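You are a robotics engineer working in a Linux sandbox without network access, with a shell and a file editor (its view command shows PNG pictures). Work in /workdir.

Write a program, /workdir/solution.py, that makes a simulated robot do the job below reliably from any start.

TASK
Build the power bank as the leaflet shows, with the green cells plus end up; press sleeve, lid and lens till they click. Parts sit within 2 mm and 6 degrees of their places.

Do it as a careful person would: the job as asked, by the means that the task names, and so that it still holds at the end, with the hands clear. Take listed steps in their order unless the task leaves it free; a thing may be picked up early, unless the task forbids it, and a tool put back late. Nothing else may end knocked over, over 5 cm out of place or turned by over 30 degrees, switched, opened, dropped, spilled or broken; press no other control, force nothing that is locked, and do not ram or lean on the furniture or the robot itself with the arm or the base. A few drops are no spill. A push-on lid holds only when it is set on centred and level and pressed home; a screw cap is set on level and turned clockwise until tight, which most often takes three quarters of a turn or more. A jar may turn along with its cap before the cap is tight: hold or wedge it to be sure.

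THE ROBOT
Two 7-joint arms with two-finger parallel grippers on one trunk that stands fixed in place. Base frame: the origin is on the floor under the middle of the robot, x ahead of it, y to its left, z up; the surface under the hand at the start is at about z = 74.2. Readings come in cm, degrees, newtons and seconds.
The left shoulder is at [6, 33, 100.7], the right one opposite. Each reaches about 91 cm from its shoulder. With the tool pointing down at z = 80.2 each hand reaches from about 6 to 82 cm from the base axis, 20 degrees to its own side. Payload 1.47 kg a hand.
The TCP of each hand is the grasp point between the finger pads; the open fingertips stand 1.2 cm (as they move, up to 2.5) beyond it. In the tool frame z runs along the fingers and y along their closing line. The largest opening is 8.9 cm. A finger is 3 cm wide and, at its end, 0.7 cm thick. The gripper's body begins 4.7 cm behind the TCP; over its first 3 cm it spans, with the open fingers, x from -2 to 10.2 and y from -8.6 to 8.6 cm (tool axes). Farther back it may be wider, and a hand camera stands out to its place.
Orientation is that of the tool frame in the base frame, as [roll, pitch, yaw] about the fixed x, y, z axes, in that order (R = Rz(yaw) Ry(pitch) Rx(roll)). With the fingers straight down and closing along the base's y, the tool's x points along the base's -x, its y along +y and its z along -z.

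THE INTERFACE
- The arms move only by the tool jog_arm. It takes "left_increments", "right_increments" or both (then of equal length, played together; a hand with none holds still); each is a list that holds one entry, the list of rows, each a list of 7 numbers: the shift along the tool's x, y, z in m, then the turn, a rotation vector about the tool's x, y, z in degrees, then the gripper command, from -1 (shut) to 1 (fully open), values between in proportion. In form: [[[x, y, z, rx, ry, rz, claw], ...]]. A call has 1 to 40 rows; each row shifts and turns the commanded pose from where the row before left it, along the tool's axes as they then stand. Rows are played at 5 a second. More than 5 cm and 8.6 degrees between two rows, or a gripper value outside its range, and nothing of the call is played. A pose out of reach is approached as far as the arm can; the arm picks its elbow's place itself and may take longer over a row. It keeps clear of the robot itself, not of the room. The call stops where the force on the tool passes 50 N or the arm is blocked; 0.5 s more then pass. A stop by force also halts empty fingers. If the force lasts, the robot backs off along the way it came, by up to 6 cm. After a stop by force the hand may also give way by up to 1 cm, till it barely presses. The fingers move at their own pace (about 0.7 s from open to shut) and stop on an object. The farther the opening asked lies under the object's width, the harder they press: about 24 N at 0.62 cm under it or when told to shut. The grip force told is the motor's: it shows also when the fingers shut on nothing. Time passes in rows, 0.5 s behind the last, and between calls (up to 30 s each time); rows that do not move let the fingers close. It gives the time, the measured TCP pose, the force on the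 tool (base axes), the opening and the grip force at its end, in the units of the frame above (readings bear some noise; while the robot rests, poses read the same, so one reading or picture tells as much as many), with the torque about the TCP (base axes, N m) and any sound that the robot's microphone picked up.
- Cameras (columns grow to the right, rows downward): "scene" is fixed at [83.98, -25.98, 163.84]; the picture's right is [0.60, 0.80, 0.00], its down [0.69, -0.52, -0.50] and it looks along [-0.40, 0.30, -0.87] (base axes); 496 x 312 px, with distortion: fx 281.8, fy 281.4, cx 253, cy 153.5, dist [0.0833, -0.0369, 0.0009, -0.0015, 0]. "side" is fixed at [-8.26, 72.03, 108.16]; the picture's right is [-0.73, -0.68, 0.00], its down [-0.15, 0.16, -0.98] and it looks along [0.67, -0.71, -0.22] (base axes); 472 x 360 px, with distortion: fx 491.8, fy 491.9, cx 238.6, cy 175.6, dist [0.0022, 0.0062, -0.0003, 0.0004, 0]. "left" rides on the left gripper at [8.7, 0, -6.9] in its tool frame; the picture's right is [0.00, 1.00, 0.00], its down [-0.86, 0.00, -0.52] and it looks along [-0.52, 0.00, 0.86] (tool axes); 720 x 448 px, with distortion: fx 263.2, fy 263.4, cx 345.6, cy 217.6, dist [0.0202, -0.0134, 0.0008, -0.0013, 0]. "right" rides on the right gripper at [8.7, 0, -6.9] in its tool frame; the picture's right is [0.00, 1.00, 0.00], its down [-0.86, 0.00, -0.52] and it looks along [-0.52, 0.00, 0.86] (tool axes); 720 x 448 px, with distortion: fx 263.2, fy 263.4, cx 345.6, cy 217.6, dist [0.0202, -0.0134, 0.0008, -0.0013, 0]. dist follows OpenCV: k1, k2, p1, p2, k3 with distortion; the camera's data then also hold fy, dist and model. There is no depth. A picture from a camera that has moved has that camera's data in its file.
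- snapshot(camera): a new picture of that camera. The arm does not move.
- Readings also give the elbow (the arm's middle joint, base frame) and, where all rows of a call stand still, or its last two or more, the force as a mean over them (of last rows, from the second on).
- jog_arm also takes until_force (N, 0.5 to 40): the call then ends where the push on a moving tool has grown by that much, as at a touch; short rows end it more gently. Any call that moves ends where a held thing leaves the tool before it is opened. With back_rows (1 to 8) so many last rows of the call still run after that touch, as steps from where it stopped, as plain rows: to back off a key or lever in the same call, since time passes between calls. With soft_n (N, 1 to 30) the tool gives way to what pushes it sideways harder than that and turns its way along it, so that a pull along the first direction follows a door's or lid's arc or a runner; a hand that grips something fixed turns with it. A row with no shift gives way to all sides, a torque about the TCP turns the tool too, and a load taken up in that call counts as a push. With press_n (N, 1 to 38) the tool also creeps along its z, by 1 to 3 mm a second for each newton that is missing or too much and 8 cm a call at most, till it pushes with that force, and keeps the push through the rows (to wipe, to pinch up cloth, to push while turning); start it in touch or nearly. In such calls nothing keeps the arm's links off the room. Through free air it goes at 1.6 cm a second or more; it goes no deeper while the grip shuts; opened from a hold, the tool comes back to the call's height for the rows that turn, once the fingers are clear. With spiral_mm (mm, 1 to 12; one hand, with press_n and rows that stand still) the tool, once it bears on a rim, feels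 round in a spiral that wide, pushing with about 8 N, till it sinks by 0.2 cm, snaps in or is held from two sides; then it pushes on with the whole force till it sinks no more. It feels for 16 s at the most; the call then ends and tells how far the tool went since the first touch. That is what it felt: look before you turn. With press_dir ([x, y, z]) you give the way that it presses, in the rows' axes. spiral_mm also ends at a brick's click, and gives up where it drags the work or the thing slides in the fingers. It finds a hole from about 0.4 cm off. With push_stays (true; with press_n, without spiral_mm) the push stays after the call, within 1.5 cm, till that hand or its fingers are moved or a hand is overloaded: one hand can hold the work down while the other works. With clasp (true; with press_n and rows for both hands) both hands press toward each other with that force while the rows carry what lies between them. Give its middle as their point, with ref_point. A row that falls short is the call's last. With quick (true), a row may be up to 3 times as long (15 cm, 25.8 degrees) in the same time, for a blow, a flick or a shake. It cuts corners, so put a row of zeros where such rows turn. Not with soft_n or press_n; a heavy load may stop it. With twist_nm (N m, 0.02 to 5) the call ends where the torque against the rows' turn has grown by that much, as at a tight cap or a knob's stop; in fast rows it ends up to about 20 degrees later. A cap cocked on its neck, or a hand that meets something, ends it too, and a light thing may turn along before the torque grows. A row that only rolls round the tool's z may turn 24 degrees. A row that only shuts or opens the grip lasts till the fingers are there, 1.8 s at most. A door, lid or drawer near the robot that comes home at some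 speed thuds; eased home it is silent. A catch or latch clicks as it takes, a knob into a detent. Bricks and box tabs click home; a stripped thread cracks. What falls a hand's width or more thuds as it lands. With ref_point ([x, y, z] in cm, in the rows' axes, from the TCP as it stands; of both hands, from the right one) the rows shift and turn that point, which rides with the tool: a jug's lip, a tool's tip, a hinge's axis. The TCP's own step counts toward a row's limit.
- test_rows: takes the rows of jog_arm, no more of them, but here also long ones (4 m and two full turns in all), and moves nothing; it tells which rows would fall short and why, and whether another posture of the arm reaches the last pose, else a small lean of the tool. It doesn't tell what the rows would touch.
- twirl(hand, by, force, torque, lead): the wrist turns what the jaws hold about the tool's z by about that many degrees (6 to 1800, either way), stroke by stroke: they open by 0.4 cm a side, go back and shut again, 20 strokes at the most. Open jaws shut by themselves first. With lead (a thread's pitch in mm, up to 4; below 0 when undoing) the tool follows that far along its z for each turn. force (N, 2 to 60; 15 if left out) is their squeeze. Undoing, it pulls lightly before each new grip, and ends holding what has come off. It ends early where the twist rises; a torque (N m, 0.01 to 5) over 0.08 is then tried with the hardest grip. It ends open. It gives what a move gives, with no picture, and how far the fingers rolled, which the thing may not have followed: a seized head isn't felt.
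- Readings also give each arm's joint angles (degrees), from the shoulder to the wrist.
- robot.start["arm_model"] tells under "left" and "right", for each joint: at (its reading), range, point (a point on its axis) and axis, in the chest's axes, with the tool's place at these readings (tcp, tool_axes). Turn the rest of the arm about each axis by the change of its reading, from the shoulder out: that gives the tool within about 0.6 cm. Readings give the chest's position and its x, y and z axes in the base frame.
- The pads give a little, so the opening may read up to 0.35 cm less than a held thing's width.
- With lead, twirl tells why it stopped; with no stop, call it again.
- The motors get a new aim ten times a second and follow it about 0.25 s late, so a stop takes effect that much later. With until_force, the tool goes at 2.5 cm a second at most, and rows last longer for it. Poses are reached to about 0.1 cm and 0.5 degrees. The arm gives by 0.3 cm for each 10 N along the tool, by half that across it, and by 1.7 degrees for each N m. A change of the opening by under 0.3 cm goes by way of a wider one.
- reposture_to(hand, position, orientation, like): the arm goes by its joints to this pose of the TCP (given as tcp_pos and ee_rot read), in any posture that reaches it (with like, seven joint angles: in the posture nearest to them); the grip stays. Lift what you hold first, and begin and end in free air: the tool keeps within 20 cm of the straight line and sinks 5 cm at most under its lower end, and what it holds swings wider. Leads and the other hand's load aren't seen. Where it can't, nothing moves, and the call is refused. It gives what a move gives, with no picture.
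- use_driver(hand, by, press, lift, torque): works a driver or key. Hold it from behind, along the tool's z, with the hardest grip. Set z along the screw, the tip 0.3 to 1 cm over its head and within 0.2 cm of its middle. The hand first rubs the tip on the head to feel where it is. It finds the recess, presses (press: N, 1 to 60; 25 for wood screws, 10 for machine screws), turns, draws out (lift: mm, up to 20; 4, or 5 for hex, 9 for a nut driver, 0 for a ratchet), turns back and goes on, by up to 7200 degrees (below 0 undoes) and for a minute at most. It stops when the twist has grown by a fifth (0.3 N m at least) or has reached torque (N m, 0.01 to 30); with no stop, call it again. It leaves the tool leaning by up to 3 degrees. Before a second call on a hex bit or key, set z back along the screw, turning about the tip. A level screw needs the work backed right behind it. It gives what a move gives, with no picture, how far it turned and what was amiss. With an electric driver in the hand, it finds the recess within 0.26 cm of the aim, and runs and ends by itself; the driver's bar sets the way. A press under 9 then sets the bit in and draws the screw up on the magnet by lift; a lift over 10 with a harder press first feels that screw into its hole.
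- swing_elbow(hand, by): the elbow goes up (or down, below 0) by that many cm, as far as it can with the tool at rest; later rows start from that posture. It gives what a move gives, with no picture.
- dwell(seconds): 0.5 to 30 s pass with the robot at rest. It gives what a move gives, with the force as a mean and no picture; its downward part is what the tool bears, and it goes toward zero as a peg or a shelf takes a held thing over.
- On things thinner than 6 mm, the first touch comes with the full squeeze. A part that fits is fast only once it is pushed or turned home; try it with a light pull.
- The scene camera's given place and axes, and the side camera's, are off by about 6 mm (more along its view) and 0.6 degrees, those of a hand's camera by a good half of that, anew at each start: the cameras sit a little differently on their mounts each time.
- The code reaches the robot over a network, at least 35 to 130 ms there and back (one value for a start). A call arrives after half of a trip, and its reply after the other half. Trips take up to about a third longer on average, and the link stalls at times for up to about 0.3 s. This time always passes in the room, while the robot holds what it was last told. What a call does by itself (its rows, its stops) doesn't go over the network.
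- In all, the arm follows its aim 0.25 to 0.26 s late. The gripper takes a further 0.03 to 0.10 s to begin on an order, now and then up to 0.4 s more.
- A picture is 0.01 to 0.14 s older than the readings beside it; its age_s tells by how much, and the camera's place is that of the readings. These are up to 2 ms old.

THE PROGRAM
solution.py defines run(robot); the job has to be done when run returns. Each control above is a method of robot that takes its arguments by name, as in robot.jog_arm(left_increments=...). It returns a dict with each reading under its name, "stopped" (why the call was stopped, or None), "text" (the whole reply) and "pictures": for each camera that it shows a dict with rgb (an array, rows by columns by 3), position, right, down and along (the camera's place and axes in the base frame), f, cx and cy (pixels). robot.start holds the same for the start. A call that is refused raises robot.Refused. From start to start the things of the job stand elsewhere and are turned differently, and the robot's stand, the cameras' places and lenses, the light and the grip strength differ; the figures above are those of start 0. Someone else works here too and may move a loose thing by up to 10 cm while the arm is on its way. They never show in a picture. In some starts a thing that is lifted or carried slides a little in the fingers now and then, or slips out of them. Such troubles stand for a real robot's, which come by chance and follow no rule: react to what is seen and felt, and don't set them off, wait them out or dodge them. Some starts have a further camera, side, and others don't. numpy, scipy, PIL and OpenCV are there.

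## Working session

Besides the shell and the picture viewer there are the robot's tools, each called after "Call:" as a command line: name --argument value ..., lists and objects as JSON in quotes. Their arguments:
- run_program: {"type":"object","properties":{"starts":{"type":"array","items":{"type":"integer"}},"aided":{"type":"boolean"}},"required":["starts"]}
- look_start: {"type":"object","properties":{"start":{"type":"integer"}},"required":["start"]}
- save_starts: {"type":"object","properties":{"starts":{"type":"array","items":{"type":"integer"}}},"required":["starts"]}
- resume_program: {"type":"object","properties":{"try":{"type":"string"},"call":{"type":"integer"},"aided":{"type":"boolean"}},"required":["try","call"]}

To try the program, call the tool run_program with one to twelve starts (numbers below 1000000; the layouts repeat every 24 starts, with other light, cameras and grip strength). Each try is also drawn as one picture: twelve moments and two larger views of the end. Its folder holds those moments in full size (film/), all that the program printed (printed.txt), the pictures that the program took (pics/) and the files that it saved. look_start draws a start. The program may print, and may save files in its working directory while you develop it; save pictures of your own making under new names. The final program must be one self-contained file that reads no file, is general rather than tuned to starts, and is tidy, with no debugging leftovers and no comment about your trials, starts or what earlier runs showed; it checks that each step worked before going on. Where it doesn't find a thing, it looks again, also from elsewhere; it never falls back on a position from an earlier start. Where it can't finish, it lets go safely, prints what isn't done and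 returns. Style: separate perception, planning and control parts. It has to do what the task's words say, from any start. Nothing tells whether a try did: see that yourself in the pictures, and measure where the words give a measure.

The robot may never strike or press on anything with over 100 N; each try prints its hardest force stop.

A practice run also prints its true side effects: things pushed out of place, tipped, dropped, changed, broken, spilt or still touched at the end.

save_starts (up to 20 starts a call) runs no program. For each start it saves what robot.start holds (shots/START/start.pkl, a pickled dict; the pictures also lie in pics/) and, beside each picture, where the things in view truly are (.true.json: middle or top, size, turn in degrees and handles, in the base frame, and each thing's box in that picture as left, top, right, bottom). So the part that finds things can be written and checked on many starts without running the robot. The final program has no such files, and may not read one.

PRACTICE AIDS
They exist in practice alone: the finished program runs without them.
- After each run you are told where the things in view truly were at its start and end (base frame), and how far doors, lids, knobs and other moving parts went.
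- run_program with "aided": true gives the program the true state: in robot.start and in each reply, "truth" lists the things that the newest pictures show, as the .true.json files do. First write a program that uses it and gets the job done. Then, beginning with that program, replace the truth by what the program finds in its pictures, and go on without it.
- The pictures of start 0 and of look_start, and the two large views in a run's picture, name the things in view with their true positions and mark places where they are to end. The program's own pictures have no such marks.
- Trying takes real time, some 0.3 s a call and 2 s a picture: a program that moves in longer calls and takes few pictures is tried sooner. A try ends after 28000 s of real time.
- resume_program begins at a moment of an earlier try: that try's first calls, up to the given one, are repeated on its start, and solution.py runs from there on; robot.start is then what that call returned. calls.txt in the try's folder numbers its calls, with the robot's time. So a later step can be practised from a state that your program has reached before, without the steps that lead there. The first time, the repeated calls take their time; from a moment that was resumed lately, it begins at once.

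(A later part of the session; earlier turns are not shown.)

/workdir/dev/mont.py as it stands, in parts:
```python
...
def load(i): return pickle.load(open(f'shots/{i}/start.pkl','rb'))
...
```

View /workdir/dev/m.png

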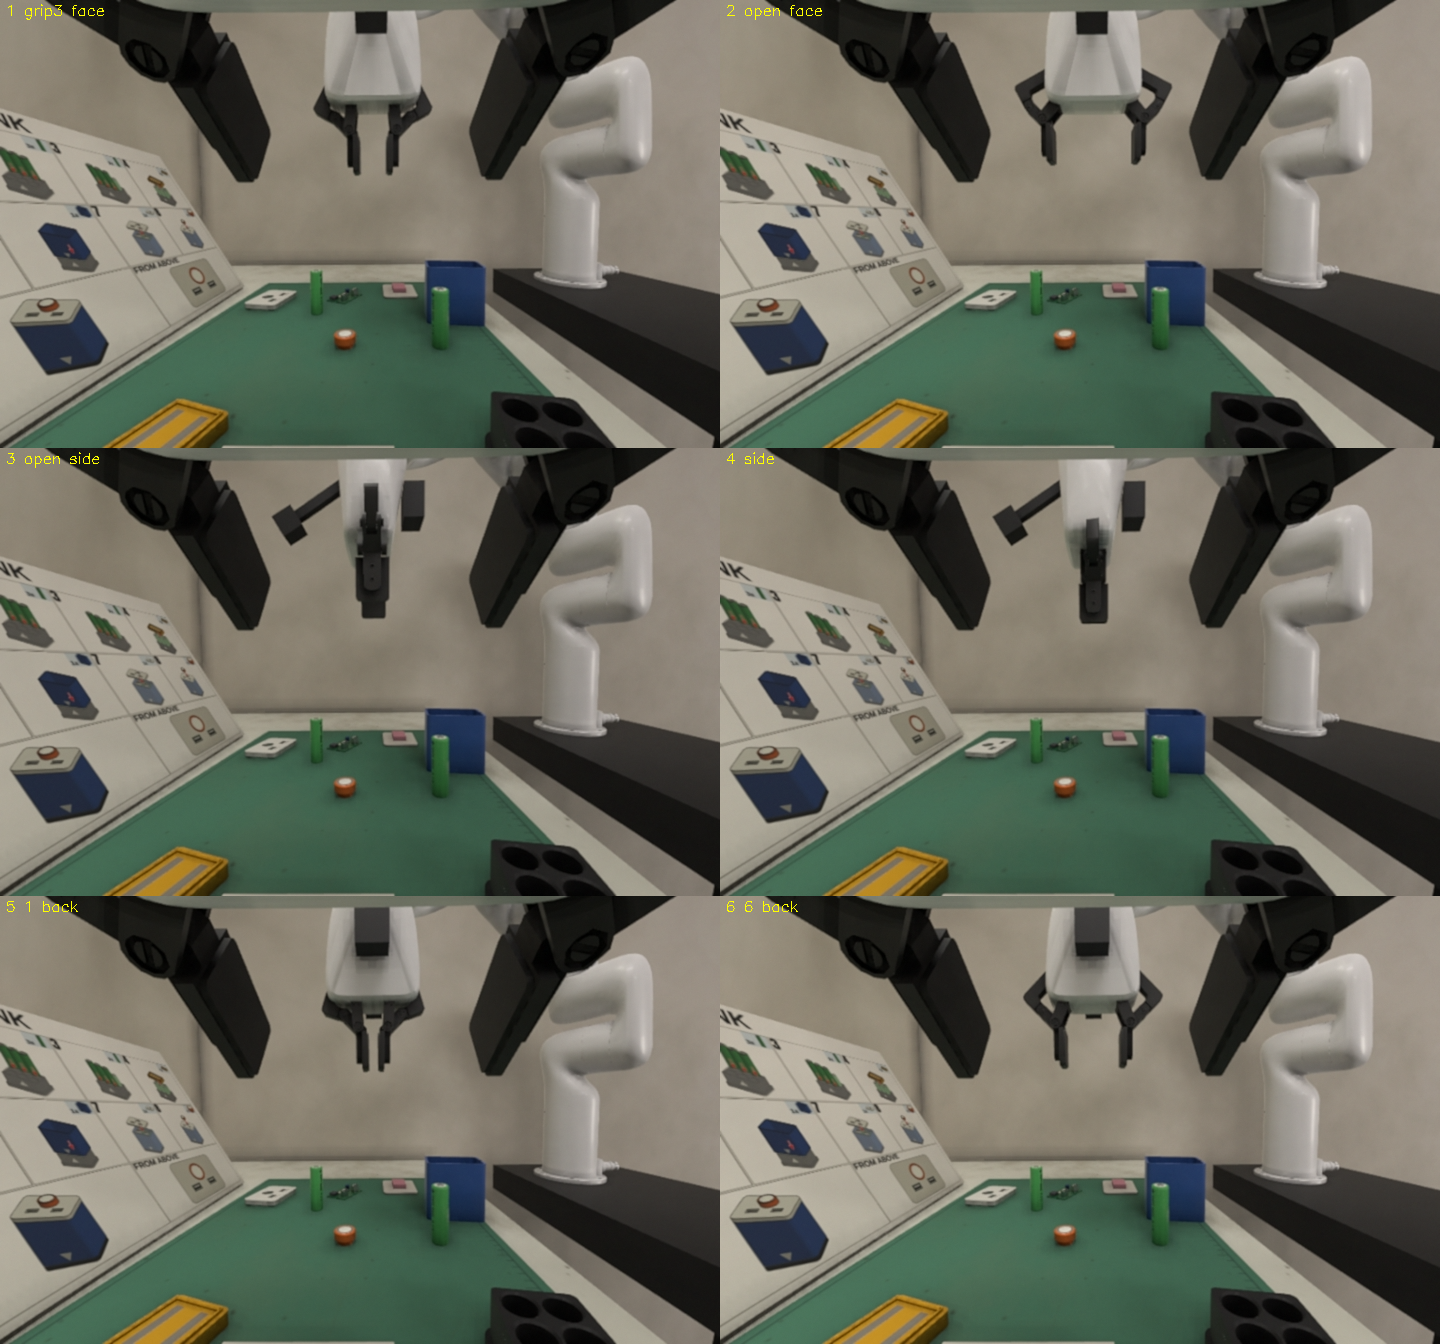

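```bash
cd /workdir && ls -la . dev runs && cat dev/lib1.py dev/kin0.py dev/geo.py
```

```text
.:
total 36
drwxr-xr-x  7 agent agent 4096 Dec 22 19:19 .
drwxr-xr-x 22 root  root  4096 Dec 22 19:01 ..
drwxr-xr-x  2 agent agent 4096 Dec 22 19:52 dev
drwxr-xr-x  2 agent agent 4096 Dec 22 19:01 pics
drwxr-xr-x 12 agent agent 4096 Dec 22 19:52 runs
drwxr-xr-x 26 agent agent 4096 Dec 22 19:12 shots
-rw-r--r--  1 agent agent 6456 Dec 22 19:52 solution.py
drwxr-xr-x  3 agent agent 4096 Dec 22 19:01 start0

dev:
total 6840
drwxr-xr-x 2 agent agent    4096 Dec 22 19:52 .
drwxr-xr-x 7 agent agent    4096 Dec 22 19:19 ..
-rw-r--r-- 1 agent agent    3220 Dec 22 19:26 ba.py
-rw-r--r-- 1 agent agent    1890 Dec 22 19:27 ba2.py
-rw-r--r-- 1 agent agent    1459 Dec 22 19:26 geo.py
-rw-r--r-- 1 agent agent    1048 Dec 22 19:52 kin0.py
-rw-r--r-- 1 agent agent    2054 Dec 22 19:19 lib0.py
-rw-r--r-- 1 agent agent    3806 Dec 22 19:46 lib1.py
-rw-r--r-- 1 agent agent 2348353 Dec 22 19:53 m.png
-rw-r--r-- 1 agent agent 2197057 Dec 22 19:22 m2.png
-rw-r--r-- 1 agent agent 2367264 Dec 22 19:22 m3.png
-rw-r--r-- 1 agent agent     302 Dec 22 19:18 mont.py
-rw-r--r-- 1 agent agent    1284 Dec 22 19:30 orth.py
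-rw-r--r-- 1 agent agent     813 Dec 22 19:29 rep.py
-rw-r--r-- 1 agent agent     452 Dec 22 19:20 show.py
-rw-r--r-- 1 agent agent     529 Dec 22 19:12 summ.py
-rw-r--r-- 1 agent agent   31730 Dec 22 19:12 summ.txt

runs:
total 48
drwxr-xr-x 12 agent agent 4096 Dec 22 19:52 .
drwxr-xr-x  7 agent agent 4096 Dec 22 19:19 ..
drwxr-xr-x  4 agent agent 4096 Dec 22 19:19 003_start0
drwxr-xr-x  4 agent agent 4096 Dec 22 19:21 004_start0
drwxr-xr-x  4 agent agent 4096 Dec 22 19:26 005_start0
drwxr-xr-x  4 agent agent 4096 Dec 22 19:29 006_start0
drwxr-xr-x  4 agent agent 4096 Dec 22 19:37 007_start0
drwxr-xr-x  4 agent agent 4096 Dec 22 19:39 008_start0
drwxr-xr-x  4 agent agent 4096 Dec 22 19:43 009_start0
drwxr-xr-x  4 agent agent 4096 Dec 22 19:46 010_start0
drwxr-xr-x  4 agent agent 4096 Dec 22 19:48 011_start0
drwxr-xr-x  4 agent agent 4096 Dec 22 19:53 012_start0
import numpy as np, cv2, pickle, time
from scipy.spatial.transform import Rotation as Rot
np.set_printoptions(precision=2,suppress=True)
def rpy(r): return Rot.from_euler('xyz',r,degrees=True).as_matrix()
def rz(a): return Rot.from_euler('z',a,degrees=True).as_matrix()
def ry(a): return Rot.from_euler('y',a,degrees=True).as_matrix()
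def rx(a): return Rot.from_euler('x',a,degrees=True).as_matrix()
DOWN=np.diag([-1.,1,-1])
def down(yaw=0,pitch=0,roll=0): return rz(yaw)@ry(-pitch)@rx(roll)@DOWN
CAM=np.array([8.7,0,-6.9]); ALONG=np.array([-0.517,0,0.856])
def tip(w): return 1.2+np.sqrt(5.5**2-(w/2-0.885)**2)-4.204
def claw(w): return float(np.clip(w/4.45-1,-1,1))
def wrap(a): return (a+180)%360-180
class Bot:
    def __init__(s,robot):
        s.r=robot; s.last=robot.start; s.shots=[]
        s.g={h:(-1. if s.last[h+'_grip_force']>5 else claw(s.last[h+'_gripper_width'])) for h in ('left','right')}
        s.cmd={h:s.pose(h) for h in s.g}
    def pose(s,h): return np.array(s.last[h+'_tcp_pos'],float), rpy(s.last[h+'_ee_rot'])
    def rows(s,h,p,R,g=None,step=4.,ang=8.):
        p0,R0=s.cmd[h]
        if g is not None: s.g[h]=g
        rv=Rot.from_matrix(R0.T@R).as_rotvec(degrees=True)
        n=max(1,int(np.ceil(max(np.linalg.norm(p-p0)/step,np.linalg.norm(rv)/ang))))
        out=[];Rc=R0
        for i in range(n):
            out.append([*map(float,Rc.T@(p-p0)/n/100),*map(float,rv/n),s.g[h]])
            Rc=Rc@Rot.from_rotvec(rv/n,degrees=True).as_matrix()
        return out
    def jog(s,h,rows,**k):
        r=s.r.jog_arm(**{h+'_increments':[rows]},**k); s.last=r; return r
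    def rep(s,h,tag=''):
        r=s.last; q,Q=s.pose(h)
        extra=[l for l in r['text'].split('\n') if not l.startswith(('left_','right_','chest','clock','truth','hardest','stops so')) and 'joints allow' not in l]
        extra=[e[:60] for e in extra]; print(tag,h[0],q,r[h+'_ee_rot'],'F',r[h+'_force'],'M',r[h+'_moment'],'w',r[h+'_gripper_width'],r[h+'_grip_force'],'t',r['clock'],extra)
    def move(s,h,p,R=None,g=None,step=4.,tag=None,**k):
        p=np.array(p,float)
        if R is None: R=s.cmd[h][1]
        p0=s.cmd[h][0]; rows=s.rows(h,p,R,g,step)
        for i in range(0,len(rows),40):
            r=s.jog(h,rows[i:i+40],**k)
            if r['stopped']: break
        q,Q=s.pose(h)
        off=np.linalg.norm(q-p)>0.5 or np.linalg.norm(Rot.from_matrix(Q@R.T).as_rotvec(degrees=True))>2
        s.cmd[h]=(q,Q) if (r['stopped'] or off) else (p,R)
        if r['stopped'] and "on the row's line" in r['stopped']:
            d=(p-p0)/np.linalg.norm(p-p0); s.cmd[h]=(p0+d*((q-p0)@d),R)
        if tag or off or r['stopped']: s.rep(h,(tag or 'OFF')+str(p))
        return r
    def yaw(s,h):
        R=s.cmd[h][1]; y=np.degrees(np.arctan2(-R[0,1],R[1,1])); return s.fold(h,y)
    def fold(s,h,y): return (y+20)%360-20 if h=='left' else -((-y+20)%360-20)
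    def fly(s,h,xy,yaw,z,pitch=0,safe=94,g=None,roll=0):
        p=s.cmd[h][0]
        if p[2]<safe-0.5: s.move(h,[*p[:2],safe])
        y0=s.yaw(h); y1=s.fold(h,yaw); n=int(abs(y1-y0)//120)+1; p=s.cmd[h][0]
        for i in range(1,n+1):
            s.move(h,p+(np.array([*xy,max(safe,z)])-p)*i/n,down(y0+(y1-y0)*i/n,pitch,roll),g=g)
        if z<safe: s.move(h,[*xy,z],step=3)
    def rel(s,h,d,**k): return s.move(h,s.cmd[h][0]+d,**k)
    def grip(s,h,g,tag='grip'):
        s.g[h]=g; s.jog(h,[[0,0,0,0,0,0,g]]*2); s.rep(h,tag)
    def snap(s,c,tag=''):
        r=s.r.snapshot(camera=c); p=r['pictures'][c]; s.shots.append((tag,c,p,{k:v for k,v in s.last.items() if k!='pictures'},r.get('truth')))
        s.truth=r.get('truth'); s.save()
        return p
    def find(s,name,cam='scene'):
        s.snap(cam,name); T=[t for t in s.truth if name in t['name']]
        return T
    def save(s): pickle.dump(s.shots,open('shots.pkl','wb'))
class Chain:
    def __init__(s,m,chest):
        s.q0=np.array(m['at']); s.lim=np.array(m['range']); s.pt=np.array(m['point'])+chest; s.ax=np.array(m['axis']); s.ax/=np.linalg.norm(s.ax,axis=1)[:,None]
        s.p=np.array(m['tcp'])+chest; s.R=np.array(m['tool_axes']).T
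    def fk(s,q):
        Rs=Rot.from_rotvec(s.ax*np.radians(q-s.q0)[:,None]).as_matrix()
        R=np.eye(3);t=np.zeros(3);P=[];A=[]
        for i in range(7):
            P.append(R@s.pt[i]+t);A.append(R@s.ax[i])
            t=t+R@(s.pt[i]-Rs[i]@s.pt[i]); R=R@Rs[i]
        return R@s.p+t,R@s.R,np.array(P),np.array(A)
    def ik(s,p,R,q,q3=0):
        q=np.array(q,float); q[2]=q3
        for it in range(60):
            a,B,P,A=s.fk(q)
            e=np.r_[(p-a)/30,Rot.from_matrix(R@B.T).as_rotvec()]
            if np.linalg.norm(e)<1e-4: break
            J=np.r_[np.cross(A,a-P).T/30,A.T]; J[:,2]=0
            d=J.T@np.linalg.solve(J@J.T+1e-4*np.eye(6),e); d*=min(1,0.5/np.abs(d).max())
            q+=np.degrees(d)
        q[6]=wrap(q[6]); return q,np.linalg.norm(e)
import numpy as np, cv2, pickle
from scipy.spatial.transform import Rotation as Rot
class View:
    def __init__(s,p):
        s.rgb=p['rgb']; s.f=np.array([p['f'],p.get('fy',p['f'])]); s.c=np.array([p['cx'],p['cy']]); s.d=np.array(p.get('dist',np.zeros(5)),float)
        s.R0=Rot.from_matrix(np.array([p['right'],p['down'],p['along']]).T).as_matrix(); s.t0=np.array(p['position'],float)
        s.fix(np.zeros(6))
    def fix(s,x):
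        s.R=s.R0@Rot.from_rotvec(x[3:6]).as_matrix(); s.t=s.t0+s.R0@x[:3]
    def proj(s,P):
        q=(np.asarray(P)-s.t)@s.R; z=np.maximum(q[...,2],1e-3)
        x,y=q[...,0]/z,q[...,1]/z; r=np.minimum(x*x+y*y,3.2); k1,k2,p1,p2,k3=s.d
        g=1+r*(k1+r*(k2+r*k3))
        return np.stack([(x*g+2*p1*x*y+p2*(r+2*x*x))*s.f[0]+s.c[0],(y*g+p1*(r+2*y*y)+2*p2*x*y)*s.f[1]+s.c[1]],-1)
    def norm(s,uv):
        K=np.array([[s.f[0],0,s.c[0]],[0,s.f[1],s.c[1]],[0,0,1]])
        n=cv2.undistortPointsIter(np.asarray(uv,float).reshape(-1,1,2),K,s.d,None,None,(3,30,1e-9)).reshape(-1,2)
        return np.c_[n,np.ones(len(n))]
    def ray(s,uv): return s.norm(uv)@s.R.T
    def onz(s,uv,z):
        d=s.ray(uv); return s.t+d*((z-s.t[2])/d[:,2])[:,None]
    def ortho(s,x0,x1,y0,y1,z,res,interp=cv2.INTER_CUBIC):
        X,Y=np.meshgrid(np.arange(x0,x1,res),np.arange(y0,y1,res),indexing='ij')
        uv=s.proj(np.stack([X,Y,np.full_like(X,z)],-1)).astype(np.float32)
        return cv2.remap(s.rgb,uv[...,0],uv[...,1],interp),uv
```

```bash
cd /workdir && cat dev/ba2.py dev/show.py dev/orth.py && cat solution.py | head -80 && ls shots/0 shots/0/pics && cat dev/summ.txt | head -60
```

```text
import sys; sys.path.insert(0,'dev')
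from ba import *
np.set_printoptions(precision=3,suppress=True,linewidth=200)
S=pickle.load(open(sys.argv[1]+'/shots.pkl','rb'))
h=sys.argv[2]
SS=[s for s in S if s[1]==h and s[0]=='cal']
V=[View(s[2]) for s in SS]
x,M,e,P=calib(V)
M=matches(V)
I,J=M[:,0].astype(int),M[:,1].astype(int)
f0,c0,d0=V[0].f.copy(),V[0].c.copy(),V[0].d.copy()
def res(x,K,D,M,full=False):
    I,J=M[:,0].astype(int),M[:,1].astype(int)
    v=V[0]; v.f=f0+K[:2]; v.c=c0+K[2:4]; v.d=d0+np.r_[K[4:8],0]
    N1=v.norm(M[:,2:4]);N2=v.norm(M[:,4:6])
    for i,v in enumerate(V): v.fix(x+D[i])
    R=np.array([v.R for v in V]);T=np.array([v.t for v in V])
    a=np.einsum('nij,nj->ni',R[I],N1);b=np.einsum('nij,nj->ni',R[J],N2)
    a/=np.linalg.norm(a,axis=1)[:,None];b/=np.linalg.norm(b,axis=1)[:,None]
    n=np.cross(a,b); s=np.linalg.norm(n,axis=1); n/=s[:,None]
    d=T[J]-T[I]
    ta=np.einsum('ni,ni->n',np.cross(d,b),n)/s; tb=np.einsum('ni,ni->n',np.cross(d,a),n)/s
    if full: return np.einsum('ni,ni->n',d,n),(T[I]+a*ta[:,None]+T[J]+b*tb[:,None])/2,s
    return np.einsum('ni,ni->n',d,n)*30/np.sqrt(ta*ta+tb*tb)
n=len(V)
e,P,s=res(x,np.zeros(8),np.zeros((n,6)),M,True)
k=(abs(e)<0.3)&(P[:,2]>73)&(P[:,2]<82)&(s>0.1); M=M[k]
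for name,fk,fd in (('intr',1,0),('view',0,1),('both',1,1)):
    def f(p):
        D=p[14:].reshape(n,6)*fd
        return np.r_[res(p[:6],p[6:14]*fk,D,M),0.02*(p[14:].reshape(n,6)/[.1,.1,.1,.003,.003,.003]).ravel(),0.02*p[6:14]/[5,5,5,5,.05,.05,.01,.01]]
    r=least_squares(f,np.r_[x,np.zeros(8+6*n)],loss='soft_l1',f_scale=0.03,x_scale='jac',max_nfev=30)
    p=r.x; print(name,'mad',np.median(abs(r.fun[:len(M)])),p[:3],np.degrees(p[3:6]),p[6:14])
    if fd: print(p[14:].reshape(n,6)*[1,1,1,57.3,57.3,57.3])
    e,P,s=res(p[:6],p[6:14]*fk,p[14:].reshape(n,6)*fd,M,True)
    z=P[(s>0.3),2]; hh,b=np.histogram(z,np.arange(73.5,75,0.05)); print(hh)
import sys,pickle,cv2,numpy as np
S=pickle.load(open(sys.argv[1]+'/shots.pkl','rb'))
ids=list(map(int,sys.argv[3:])) or range(len(S))
ims=[]
for i in ids:
    im=np.ascontiguousarray(S[i][2]['rgb'][::-1,::-1,::-1])
    im=cv2.resize(im,(720,448))
    cv2.putText(im,f'{i} {S[i][0]}',(5,15),0,0.5,(0,255,255),1); ims.append(im)
if len(ims)%2: ims.append(ims[0]*0)
cv2.imwrite(sys.argv[2],np.vstack([np.hstack(ims[i:i+2]) for i in range(0,len(ims),2)]))
import sys; sys.path.insert(0,'dev')
from geo import *
def local(v,c,yaw,z,hx=4.5,hy=3.5,res=0.0125,gain=1,gamma=1,grid=True):
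    X,Y=np.meshgrid(np.arange(-hx,hx,res),np.arange(hy,-hy,-res))
    a=np.radians(yaw)
    P=np.stack([c[0]+X*np.cos(a)-Y*np.sin(a),c[1]+X*np.sin(a)+Y*np.cos(a),np.full_like(X,z)],-1)
    uv=v.proj(P).astype(np.float32)
    im=cv2.remap(v.rgb,uv[...,0],uv[...,1],cv2.INTER_CUBIC)
    im=np.clip(255*(im/255.*gain)**gamma,0,255).astype(np.uint8)
    if grid:
        for x in np.arange(-int(hx),int(hx)+.1,1):
            for y in np.arange(-int(hy),int(hy)+.1,1):
                cv2.drawMarker(im,(int(round((x+hx)/res)),int(round((hy-y)/res))),(255,0,255),cv2.MARKER_CROSS,9 if x or y else 21,1)
    return im
if __name__=='__main__':
    S=pickle.load(open('runs/004_start0/shots.pkl','rb'))
    x=np.r_[-0.033,0.184,-0.441,np.radians([-0.164,0.052,0.009])]
    def V(i):
        v=View(S[i][2]); v.fix(x); return v
    ims=[local(V(17),[38.9,12.3],82,77.8,gamma=0.5),local(V(15),[61.3,9.6],73,75.55),local(V(11),[53.4,-21.6],-118,75.5),local(V(11),[53.4,-21.6],-118,74.36,gamma=0.7),local(V(8),[65.4,-19.3],-100,75.2),local(V(19),[37,-12.4],-7,81.9,gamma=0.6)]
    cv2.imwrite('dev/m.png',np.vstack([np.hstack(ims[i:i+2]) for i in (0,2,4)])[:,:,::-1])
import numpy as np, cv2, pickle, time
from scipy.spatial.transform import Rotation as Rot
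np.set_printoptions(precision=2,suppress=True)
def rpy(r): return Rot.from_euler('xyz',r,degrees=True).as_matrix()
def rz(a): return Rot.from_euler('z',a,degrees=True).as_matrix()
def ry(a): return Rot.from_euler('y',a,degrees=True).as_matrix()
def rx(a): return Rot.from_euler('x',a,degrees=True).as_matrix()
DOWN=np.diag([-1.,1,-1])
def down(yaw=0,pitch=0,roll=0): return rz(yaw)@ry(-pitch)@rx(roll)@DOWN
CAM=np.array([8.7,0,-6.9]); ALONG=np.array([-0.517,0,0.856])
def tip(w): return 1.2+np.sqrt(5.5**2-(w/2-0.885)**2)-4.204
def claw(w): return float(np.clip(w/4.45-1,-1,1))
def wrap(a): return (a+180)%360-180
class Bot:
    def __init__(s,robot):
        s.r=robot; s.last=robot.start; s.shots=[]
        s.g={h:(-1. if s.last[h+'_grip_force']>5 else claw(s.last[h+'_gripper_width'])) for h in ('left','right')}
        s.cmd={h:s.pose(h) for h in s.g}
    def pose(s,h): return np.array(s.last[h+'_tcp_pos'],float), rpy(s.last[h+'_ee_rot'])
    def rows(s,h,p,R,g=None,step=4.,ang=8.):
        p0,R0=s.cmd[h]
        if g is not None: s.g[h]=g
        rv=Rot.from_matrix(R0.T@R).as_rotvec(degrees=True)
        n=max(1,int(np.ceil(max(np.linalg.norm(p-p0)/step,np.linalg.norm(rv)/ang))))
        out=[];Rc=R0
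        for i in range(n):
            out.append([*map(float,Rc.T@(p-p0)/n/100),*map(float,rv/n),s.g[h]])
            Rc=Rc@Rot.from_rotvec(rv/n,degrees=True).as_matrix()
        return out
    def jog(s,h,rows,**k):
        r=s.r.jog_arm(**{h+'_increments':[rows]},**k); s.last=r; return r
    def rep(s,h,tag=''):
        r=s.last; q,Q=s.pose(h)
        extra=[l for l in r['text'].split('\n') if not l.startswith(('left_','right_','chest','clock','truth','hardest','stops so')) and 'joints allow' not in l]
        extra=[e[:60] for e in extra]; print(tag,h[0],q,r[h+'_ee_rot'],'F',r[h+'_force'],'M',r[h+'_moment'],'w',r[h+'_gripper_width'],r[h+'_grip_force'],'t',r['clock'],extra)
    def move(s,h,p,R=None,g=None,step=4.,tag=None,**k):
        p=np.array(p,float)
        if R is None: R=s.cmd[h][1]
        p0=s.cmd[h][0]; rows=s.rows(h,p,R,g,step)
        for i in range(0,len(rows),40):
            r=s.jog(h,rows[i:i+40],**k)
            if r['stopped']: break
        q,Q=s.pose(h)
        off=np.linalg.norm(q-p)>0.5 or np.linalg.norm(Rot.from_matrix(Q@R.T).as_rotvec(degrees=True))>2
        s.cmd[h]=(q,Q) if (r['stopped'] or off) else (p,R)
        if r['stopped'] and "on the row's line" in r['stopped']:
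            d=(p-p0)/np.linalg.norm(p-p0); s.cmd[h]=(p0+d*((q-p0)@d),R)
        if tag or off or r['stopped']: s.rep(h,(tag or 'OFF')+str(p))
        return r
    def yaw(s,h):
        R=s.cmd[h][1]; y=np.degrees(np.arctan2(-R[0,1],R[1,1])); return s.fold(h,y)
    def fold(s,h,y): return (y+20)%360-20 if h=='left' else -((-y+20)%360-20)
    def fly(s,h,xy,yaw,z,pitch=0,safe=94,g=None,roll=0):
        p=s.cmd[h][0]
        if p[2]<safe-0.5: s.move(h,[*p[:2],safe])
        y0=s.yaw(h); y1=s.fold(h,yaw); n=int(abs(y1-y0)//120)+1; p=s.cmd[h][0]
        for i in range(1,n+1):
            s.move(h,p+(np.array([*xy,max(safe,z)])-p)*i/n,down(y0+(y1-y0)*i/n,pitch,roll),g=g)
        if z<safe: s.move(h,[*xy,z],step=3)
    def rel(s,h,d,**k): return s.move(h,s.cmd[h][0]+d,**k)
    def grip(s,h,g,tag='grip'):
        s.g[h]=g; s.jog(h,[[0,0,0,0,0,0,g]]*2); s.rep(h,tag)
    def snap(s,c,tag=''):
        r=s.r.snapshot(camera=c); p=r['pictures'][c]; s.shots.append((tag,c,p,{k:v for k,v in s.last.items() if k!='pictures'},r.get('truth')))
        s.truth=r.get('truth'); s.save()
        return p
    def find(s,name,cam='scene'):
        s.snap(cam,name); T=[t for t in s.truth if name in t['name']]
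        return T
    def save(s): pickle.dump(s.shots,open('shots.pkl','wb'))
class Chain:
    def __init__(s,m,chest):
        s.q0=np.array(m['at']); s.lim=np.array(m['range']); s.pt=np.array(m['point'])+chest; s.ax=np.array(m['axis']); s.ax/=np.linalg.norm(s.ax,axis=1)[:,None]
        s.p=np.array(m['tcp'])+chest; s.R=np.array(m['tool_axes']).T
    def fk(s,q):
        Rs=Rot.from_rotvec(s.ax*np.radians(q-s.q0)[:,None]).as_matrix()
        R=np.eye(3);t=np.zeros(3);P=[];A=[]
        for i in range(7):
            P.append(R@s.pt[i]+t);A.append(R@s.ax[i])
            t=t+R@(s.pt[i]-Rs[i]@s.pt[i]); R=R@Rs[i]
shots/0:
pics
start.pkl

shots/0/pics:
000_left.json
000_left.png
000_left.true.json
000_right.json
000_right.png
000_right.true.json
000_scene.json
000_scene.png
000_scene.true.json
000_side.json
000_side.png
000_side.true.json
== 0 ['scene', 'right', 'left', 'side'] [41.5, 20.44, 102.18] [-180.0, 0.0, 180.0] [41.71, -20.08, 108.95] [180.0, 0.0, 180.0] [-0.01, 0.01, 100.69]
    blue sleeve [37.0, -12.4, 78.0] [7.6, 5.4, 7.7] -7.0 0 [74.2, 81.9]
    cell rack [51.5, 20.5, 75.3] [19.0, 9.2, 2.3] -90.0 0 [74.2, 76.5]
    cross screwdriver [49.5, 40.0, 75.5] [20.4, 3.4, 3.1] 0.0 0 [74.0, 77.1]
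    green cell [38.8, 28.2, 77.4] [1.8, 1.8, 6.5] 45.0 0 [74.2, 80.7]
    green cell [40.8, -4.2, 77.4] [1.8, 1.8, 6.5] -129.0 0 [74.2, 80.7]
    green cell [56.7, -14.2, 77.4] [1.8, 1.8, 6.5] -176.0 0 [74.2, 80.7]
    green cell [58.9, 26.4, 77.4] [1.8, 1.8, 6.5] 90.0 0 [74.2, 80.7]
    green cell [60.4, 30.2, 77.4] [1.8, 1.8, 6.5] -48.0 0 [74.2, 80.7]
    green cell [66.0, 18.5, 77.4] [1.8, 1.8, 6.5] -149.0 0 [74.2, 80.7]
    green charger board [53.4, -21.6, 74.8] [5.8, 3.8, 1.3] -118.0 0 [74.2, 75.5]
    orange torch lens [51.3, -4.2, 74.9] [2.4, 2.4, 1.5] -53.0 0 [74.2, 75.7]
    power bank foot [38.9, 12.3, 76.0] [7.6, 5.4, 3.6] 82.0 0 [74.2, 77.8]
    rusty cell [49.1, 18.1, 77.9] [1.8, 1.8, 6.5] -90.0 0 [74.7, 81.2]
    rusty cell [53.9, 22.9, 77.9] [1.8, 1.8, 6.5] -90.0 0 [74.7, 81.2]
    white top lid [65.4, -19.3, 74.7] [7.6, 5.4, 1.0] -100.0 0 [74.2, 75.2]
    yellow contact cap [61.3, 9.6, 74.9] [7.0, 4.8, 1.4] 73.0 0 [74.2, 75.5]
== 1 ['scene', 'right', 'left', 'side'] [38.36, 7.89, 105.53] [180.0, 0.0, 180.0] [41.3, -27.95, 109.59] [180.0, 0.0, 180.0] [0.01, -0.0, 100.7]
    blue sleeve [60.9, -21.9, 78.0] [7.6, 5.4, 7.7] 173.0 0 [74.2, 81.9]
    cell rack [56.5, 15.5, 75.3] [19.0, 9.2, 2.3] -90.0 0 [74.2, 76.5]
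    green cell [40.0, 19.7, 77.4] [1.8, 1.8, 6.5] -91.0 0 [74.2, 80.7]
    green cell [46.4, 9.8, 77.4] [1.8, 1.8, 6.5] 91.0 0 [74.2, 80.7]
    green cell [47.5, -1.0, 77.4] [1.8, 1.8, 6.5] 54.0 0 [74.2, 80.7]
    green cell [48.4, -20.2, 77.4] [1.8, 1.8, 6.5] -118.0 0 [74.2, 80.7]
    green cell [66.7, 11.5, 77.4] [1.8, 1.8, 6.5] -27.0 0 [74.2, 80.7]
    green cell [73.7, 21.5, 77.4] [1.8, 1.8, 6.5] -7.0 0 [74.2, 80.7]
    green charger board [66.6, -11.8, 74.8] [5.8, 3.8, 1.3] 95.0 0 [74.2, 75.5]
    orange torch lens [39.8, -25.8, 74.9] [2.4, 2.4, 1.5] 49.0 0 [74.2, 75.7]
    parts stand [48.5, -30.0, 74.8] [8.0, 6.0, 1.2] -90.0 0 [74.2, 75.4]
    power bank foot [57.7, -8.2, 76.0] [7.6, 5.4, 3.6] -61.0 0 [74.2, 77.8]
    rusty cell [54.1, 13.1, 77.9] [1.8, 1.8, 6.5] -90.0 0 [74.7, 81.2]
    rusty cell [58.9, 17.9, 77.9] [1.8, 1.8, 6.5] -90.0 0 [74.7, 81.2]
    white top lid [67.0, 3.3, 74.7] [7.6, 5.4, 1.0] -84.0 0 [74.2, 75.2]
    yellow contact cap [64.8, -36.1, 74.9] [7.0, 4.8, 1.4] -2.0 0 [74.2, 75.6]
== 2 ['scene', 'right', 'left', 'side'] [37.64, 10.81, 107.15] [180.0, 0.0, 180.0] [47.41, -26.87, 101.21] [180.0, 0.0, -180.0] [0.01, 0.02, 100.73]
    blue sleeve [58.2, -0.2, 78.0] [7.6, 5.4, 7.7] 46.0 0 [74.2, 81.9]
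    cell rack [51.4, 16.6, 75.3] [19.0, 9.2, 2.3] -86.0 0 [74.2, 76.5]
    green cell [41.3, 16.5, 77.4] [1.8, 1.8, 6.5] -54.0 0 [74.2, 80.7]
    green cell [48.8, -21.5, 77.4] [1.8, 1.8, 6.5] 109.0 0 [74.2, 80.7]
    green cell [48.9, 18.8, 77.9] [1.8, 1.8, 6.5] -86.0 0 [74.7, 81.2]
    green cell [59.6, 18.0, 77.4] [1.8, 1.8, 6.5] 179.0 0 [74.2, 80.7]
    green cell [68.1, -6.3, 77.4] [1.8, 1.8, 6.5] -88.0 0 [74.2, 80.7]
    green cell [75.6, 16.1, 74.9] [1.8, 1.8, 6.5] 102.0 90 [73.6, 76.2]
    green charger board [61.3, -15.3, 74.8] [5.8, 3.8, 1.3] 71.0 0 [74.2, 75.5]
    orange torch lens [64.3, -32.2, 74.9] [2.4, 2.4, 1.5] -63.0 0 [74.2, 75.7]
    parts stand [43.5, -30.0, 74.8] [8.0, 6.0, 1.2] -90.0 0 [74.2, 75.4]
    power bank foot [43.5, -0.6, 76.0] [7.6, 5.4, 3.6] 95.0 0 [74.2, 77.8]
    rusty cell [49.2, 14.0, 77.9] [1.8, 1.8, 6.5] -86.0 0 [74.7, 81.2]
    rusty cell [53.7, 19.1, 77.9] [1.8, 1.8, 6.5] -86.0 0 [74.7, 81.2]
    white top lid [35.3, -28.7, 74.7] [7.6, 5.4, 1.0] 78.0 0 [74.2, 75.2]
    yellow contact cap [37.9, -16.7, 74.9] [7.0, 4.8, 1.4] -100.0 0 [74.2, 75.5]
== 3 ['scene', 'right', 'left', 'side'] [42.8, 17.6, 106.74] [180.0, 0.0, -180.0] [37.21, -12.26, 106.88] [180.0, 0.0, 180.0] [-0.01, 0.01, 100.7]
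    blue sleeve [67.4, -3.1, 78.0] [7.6, 5.4, 7.7] 2.0 0 [74.2, 81.9]
    cell rack [61.5, 25.5, 75.3] [19.0, 9.2, 2.3] -90.0 0 [74.2, 76.5]
    green cell [50.8, 29.5, 77.4] [1.8, 1.8, 6.5] 142.0 0 [74.2, 80.7]
    green cell [61.6, 40.1, 74.9] [1.8, 1.8, 6.5] 110.0 90 [73.7, 76.0]
    green cell [63.4, -9.4, 77.4] [1.8, 1.8, 6.5] 102.0 0 [74.2, 80.7]
    green cell [70.7, 34.5, 77.4] [1.8, 1.8, 6.5] -23.0 0 [74.2, 80.7]
    green cell [75.3, -5.0, 77.4] [1.8, 1.8, 6.5] -71.0 0 [74.2, 80.7]
    green cell [78.1, 14.5, 77.4] [1.8, 1.8, 6.5] -124.0 0 [74.2, 80.7]
```

View /workdir/start0/pics/000_scene.png

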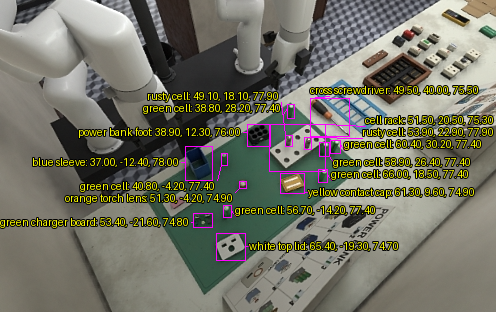

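```bash
cd /workdir && cat dev/ba.py && python3 dev/show.py runs/004_start0 dev/m.png 0 1 2 3 4 5 && python3 -c "
import pickle
S=pickle.load(open('runs/004_start0/shots.pkl','rb'))
print([(i,s[0],s[1]) for i,s in enumerate(S)])
print(S[0][2].keys()); print(S[0][4][0])
S=pickle.load(open('runs/012_start0/shots.pkl','rb'))
print([(i,s[0],s[1]) for i,s in enumerate(S)])
s=pickle.load(open('shots/0/start.pkl','rb')); print(s.keys()); print(s['arm_model']['right'])
"
```

```text
import sys; sys.path.insert(0,'dev')
from geo import *
from scipy.optimize import least_squares
import time
def feats(v,res=0.07):
    c=v.onz([[v.c[0],v.c[1]-40]],74.2)[0]
    x0,y0=c[0]-25,c[1]-25
    im,uv=v.ortho(x0,x0+50,y0,y0+50,74.2,res)
    h,w=v.rgb.shape[:2]
    m=np.zeros((h,w),np.uint8); m[4:400,30:-30]=1
    cv2.fillPoly(m,[np.array([[210,255],[260,255],[260,448],[0,448],[0,400],[100,360]]),np.array([[490,255],[435,255],[435,448],[720,448],[720,400],[600,360]])],0)
    mm=cv2.remap(m,uv[...,0],uv[...,1],cv2.INTER_NEAREST)
    mm=cv2.erode(mm,np.ones((9,9),np.uint8))
    g=cv2.cvtColor(im,cv2.COLOR_RGB2GRAY)
    k,d=cv2.SIFT_create(1500,contrastThreshold=0.01,enable_precise_upscale=True).detectAndCompute(g,mm)
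    P=np.array([[x0+a.pt[1]*res,y0+a.pt[0]*res,74.2] for a in k])
    return v.proj(P),d,np.array([a.angle for a in k]),P
def matches(V):
    F=[feats(v) for v in V]; print([len(f[0]) for f in F])
    M=[]
    bf=cv2.BFMatcher()
    for i in range(len(V)):
        for j in range(i):
            ms=bf.knnMatch(F[i][1],F[j][1],2)
            for a,b in ms:
                if a.distance<0.75*b.distance and abs((F[i][2][a.queryIdx]-F[j][2][a.trainIdx]+180)%360-180)<12:
                    M.append((i,j,*F[i][0][a.queryIdx],*F[j][0][a.trainIdx]))
    return np.array(M)
def resid(V,M,N1,N2,x):
    for v in V: v.fix(x)
    I,J=M[:,0].astype(int),M[:,1].astype(int)
    R=np.array([v.R for v in V]);T=np.array([v.t for v in V])
    a=np.einsum('nij,nj->ni',R[I],N1);b=np.einsum('nij,nj->ni',R[J],N2)
    a/=np.linalg.norm(a,axis=1)[:,None];b/=np.linalg.norm(b,axis=1)[:,None]
    n=np.cross(a,b); s=np.linalg.norm(n,axis=1); n/=s[:,None]
    d=T[J]-T[I]
    ta=np.einsum('ni,ni->n',np.cross(d,b),n)/s; tb=np.einsum('ni,ni->n',np.cross(d,a),n)/s
    return np.einsum('ni,ni->n',d,n),(T[I]+a*ta[:,None]+T[J]+b*tb[:,None])/2,s
def calib(V):
    M=matches(V)
    N1=np.array([V[int(m[0])].norm(m[2:4])[0] for m in M]);N2=np.array([V[int(m[1])].norm(m[4:6])[0] for m in M])
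    x=np.zeros(6)
    for thr in (1.2,0.3,0.12):
        e,P,s=resid(V,M,N1,N2,x)
        k=(abs(e)<thr)&(P[:,2]>72)&(P[:,2]<84)&(s>0.1)
        r=least_squares(lambda x:resid(V,M[k],N1[k],N2[k],x)[0],x,loss='cauchy',f_scale=thr/4,x_scale=[1,1,1,.03,.03,.03]); x=r.x
        e,P,s=resid(V,M,N1,N2,x)
        print(k.sum(),len(k),np.round(x[:3],3),np.round(np.degrees(x[3:]),3),'mad',np.median(abs(e[k])))
    cov=np.linalg.inv(r.jac.T@r.jac)*(1.5*np.median(abs(e[k])))**2; sd=np.sqrt(np.diag(cov)); print('sd',np.round(sd[:3],3),np.round(np.degrees(sd[3:]),3))
    z=P[k&(s>0.3),2]; h,b=np.histogram(z,np.arange(73.5,75,0.05)); print(list(zip(np.round(b,2).tolist(),h.tolist())))
    return x,M[k],e[k],P[k]
if __name__=='__main__':
    S=pickle.load(open(sys.argv[1]+'/shots.pkl','rb'))
    out={}
    for h in ('right','left'):
        V=[View(s[2]) for s in S if s[1]==h and s[0]=='cal']
        if not V: continue
        t=time.time();x,M,e,P=calib(V);print(time.time()-t); out[h]=x
        for i in range(len(V)):
            print(' '.join('%6.3f'%np.median(e[(M[:,0]==i)&(M[:,1]==j)]) if ((M[:,0]==i)&(M[:,1]==j)).sum()>5 else '     -' for j in range(i)))
    pickle.dump(out,open(sys.argv[1]+'/cal.pkl','wb'))
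[(0, 'leaf', 'right'), (1, 'leaf', 'right'), (2, 'leaf', 'right'), (3, 'leaf', 'right'), (4, 'leaf', 'right'), (5, 'leaf', 'right'), (6, 'leaf', 'right'), (7, 'leaf', 'right'), (8, 'white top lid', 'right'), (9, 'white top lid', 'right'), (10, 'green charger board', 'right'), (11, 'green charger board', 'right'), (12, 'orange torch lens', 'right'), (13, 'orange torch lens', 'right'), (14, 'yellow contact cap', 'right'), (15, 'yellow contact cap', 'right'), (16, 'power bank foot', 'right'), (17, 'power bank foot', 'right'), (18, 'blue sleeve', 'right'), (19, 'blue sleeve', 'right')]
dict_keys(['position', 'right', 'down', 'along', 'f', 'cx', 'cy', 'fy', 'dist', 'model', 'age_s', 'rgb'])
{'name': 'power bank foot', 'centre': [38.9, 12.3, 76.0], 'size': [7.6, 5.4, 3.6], 'yaw': 82.0, 'tilt': 0, 'foot_top_z': [74.2, 77.8]}
[(0, 'grip3 side', 'left'), (1, 'grip3 face', 'left'), (2, 'open face', 'left'), (3, 'open side', 'left'), (4, 'side', 'left'), (5, '1 back', 'left'), (6, '6 back', 'left')]
dict_keys(['stopped', 'text', 'clock', 'left_tcp_pos', 'left_ee_rot', 'left_force', 'left_moment', 'left_gripper_width', 'left_grip_force', 'left_joint angles', 'left_elbow', 'right_tcp_pos', 'right_ee_rot', 'right_force', 'right_moment', 'right_gripper_width', 'right_grip_force', 'right_joint angles', 'right_elbow', 'chest position', 'chest axes', 'pictures', 'arm_model'])
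{'at': [62.24, -23.75, -33.47, 115.62, -12.9, 84.67, -147.7], 'range': [[-175.0, 175.0], [-116.0, 118.0], [-175.0, 175.0], [-3.0, 181.0], [-175.0, 175.0], [-95.0, 178.0], [-175.0, 175.0]], 'point': [[6.0, -33.0, 0.0], [6.0, -33.0, 0.0], [0.5, -43.44, 26.82], [4.93, -41.24, 28.58], [35.28, -24.12, 32.93], [35.28, -24.12, 32.93], [41.71, -20.06, 23.23]], 'axis': [[0.0, 0.0, 1.0], [-0.8849, 0.4657, 0.0], [-0.1876, -0.3564, 0.9153], [-0.5032, 0.8352, 0.2221], [0.8418, 0.5318, -0.0928], [-0.5341, 0.8454, -0.0002], [0.0002, 0.0, -1.0]], 'slides': [False, False, False, False, False, False, False], 'tcp': [41.71, -20.06, 8.25], 'tool_axes': [[-1.0, 0.0002, -0.0002], [0.0002, 1.0, 0.0], [0.0002, 0.0, -1.0]]}
```

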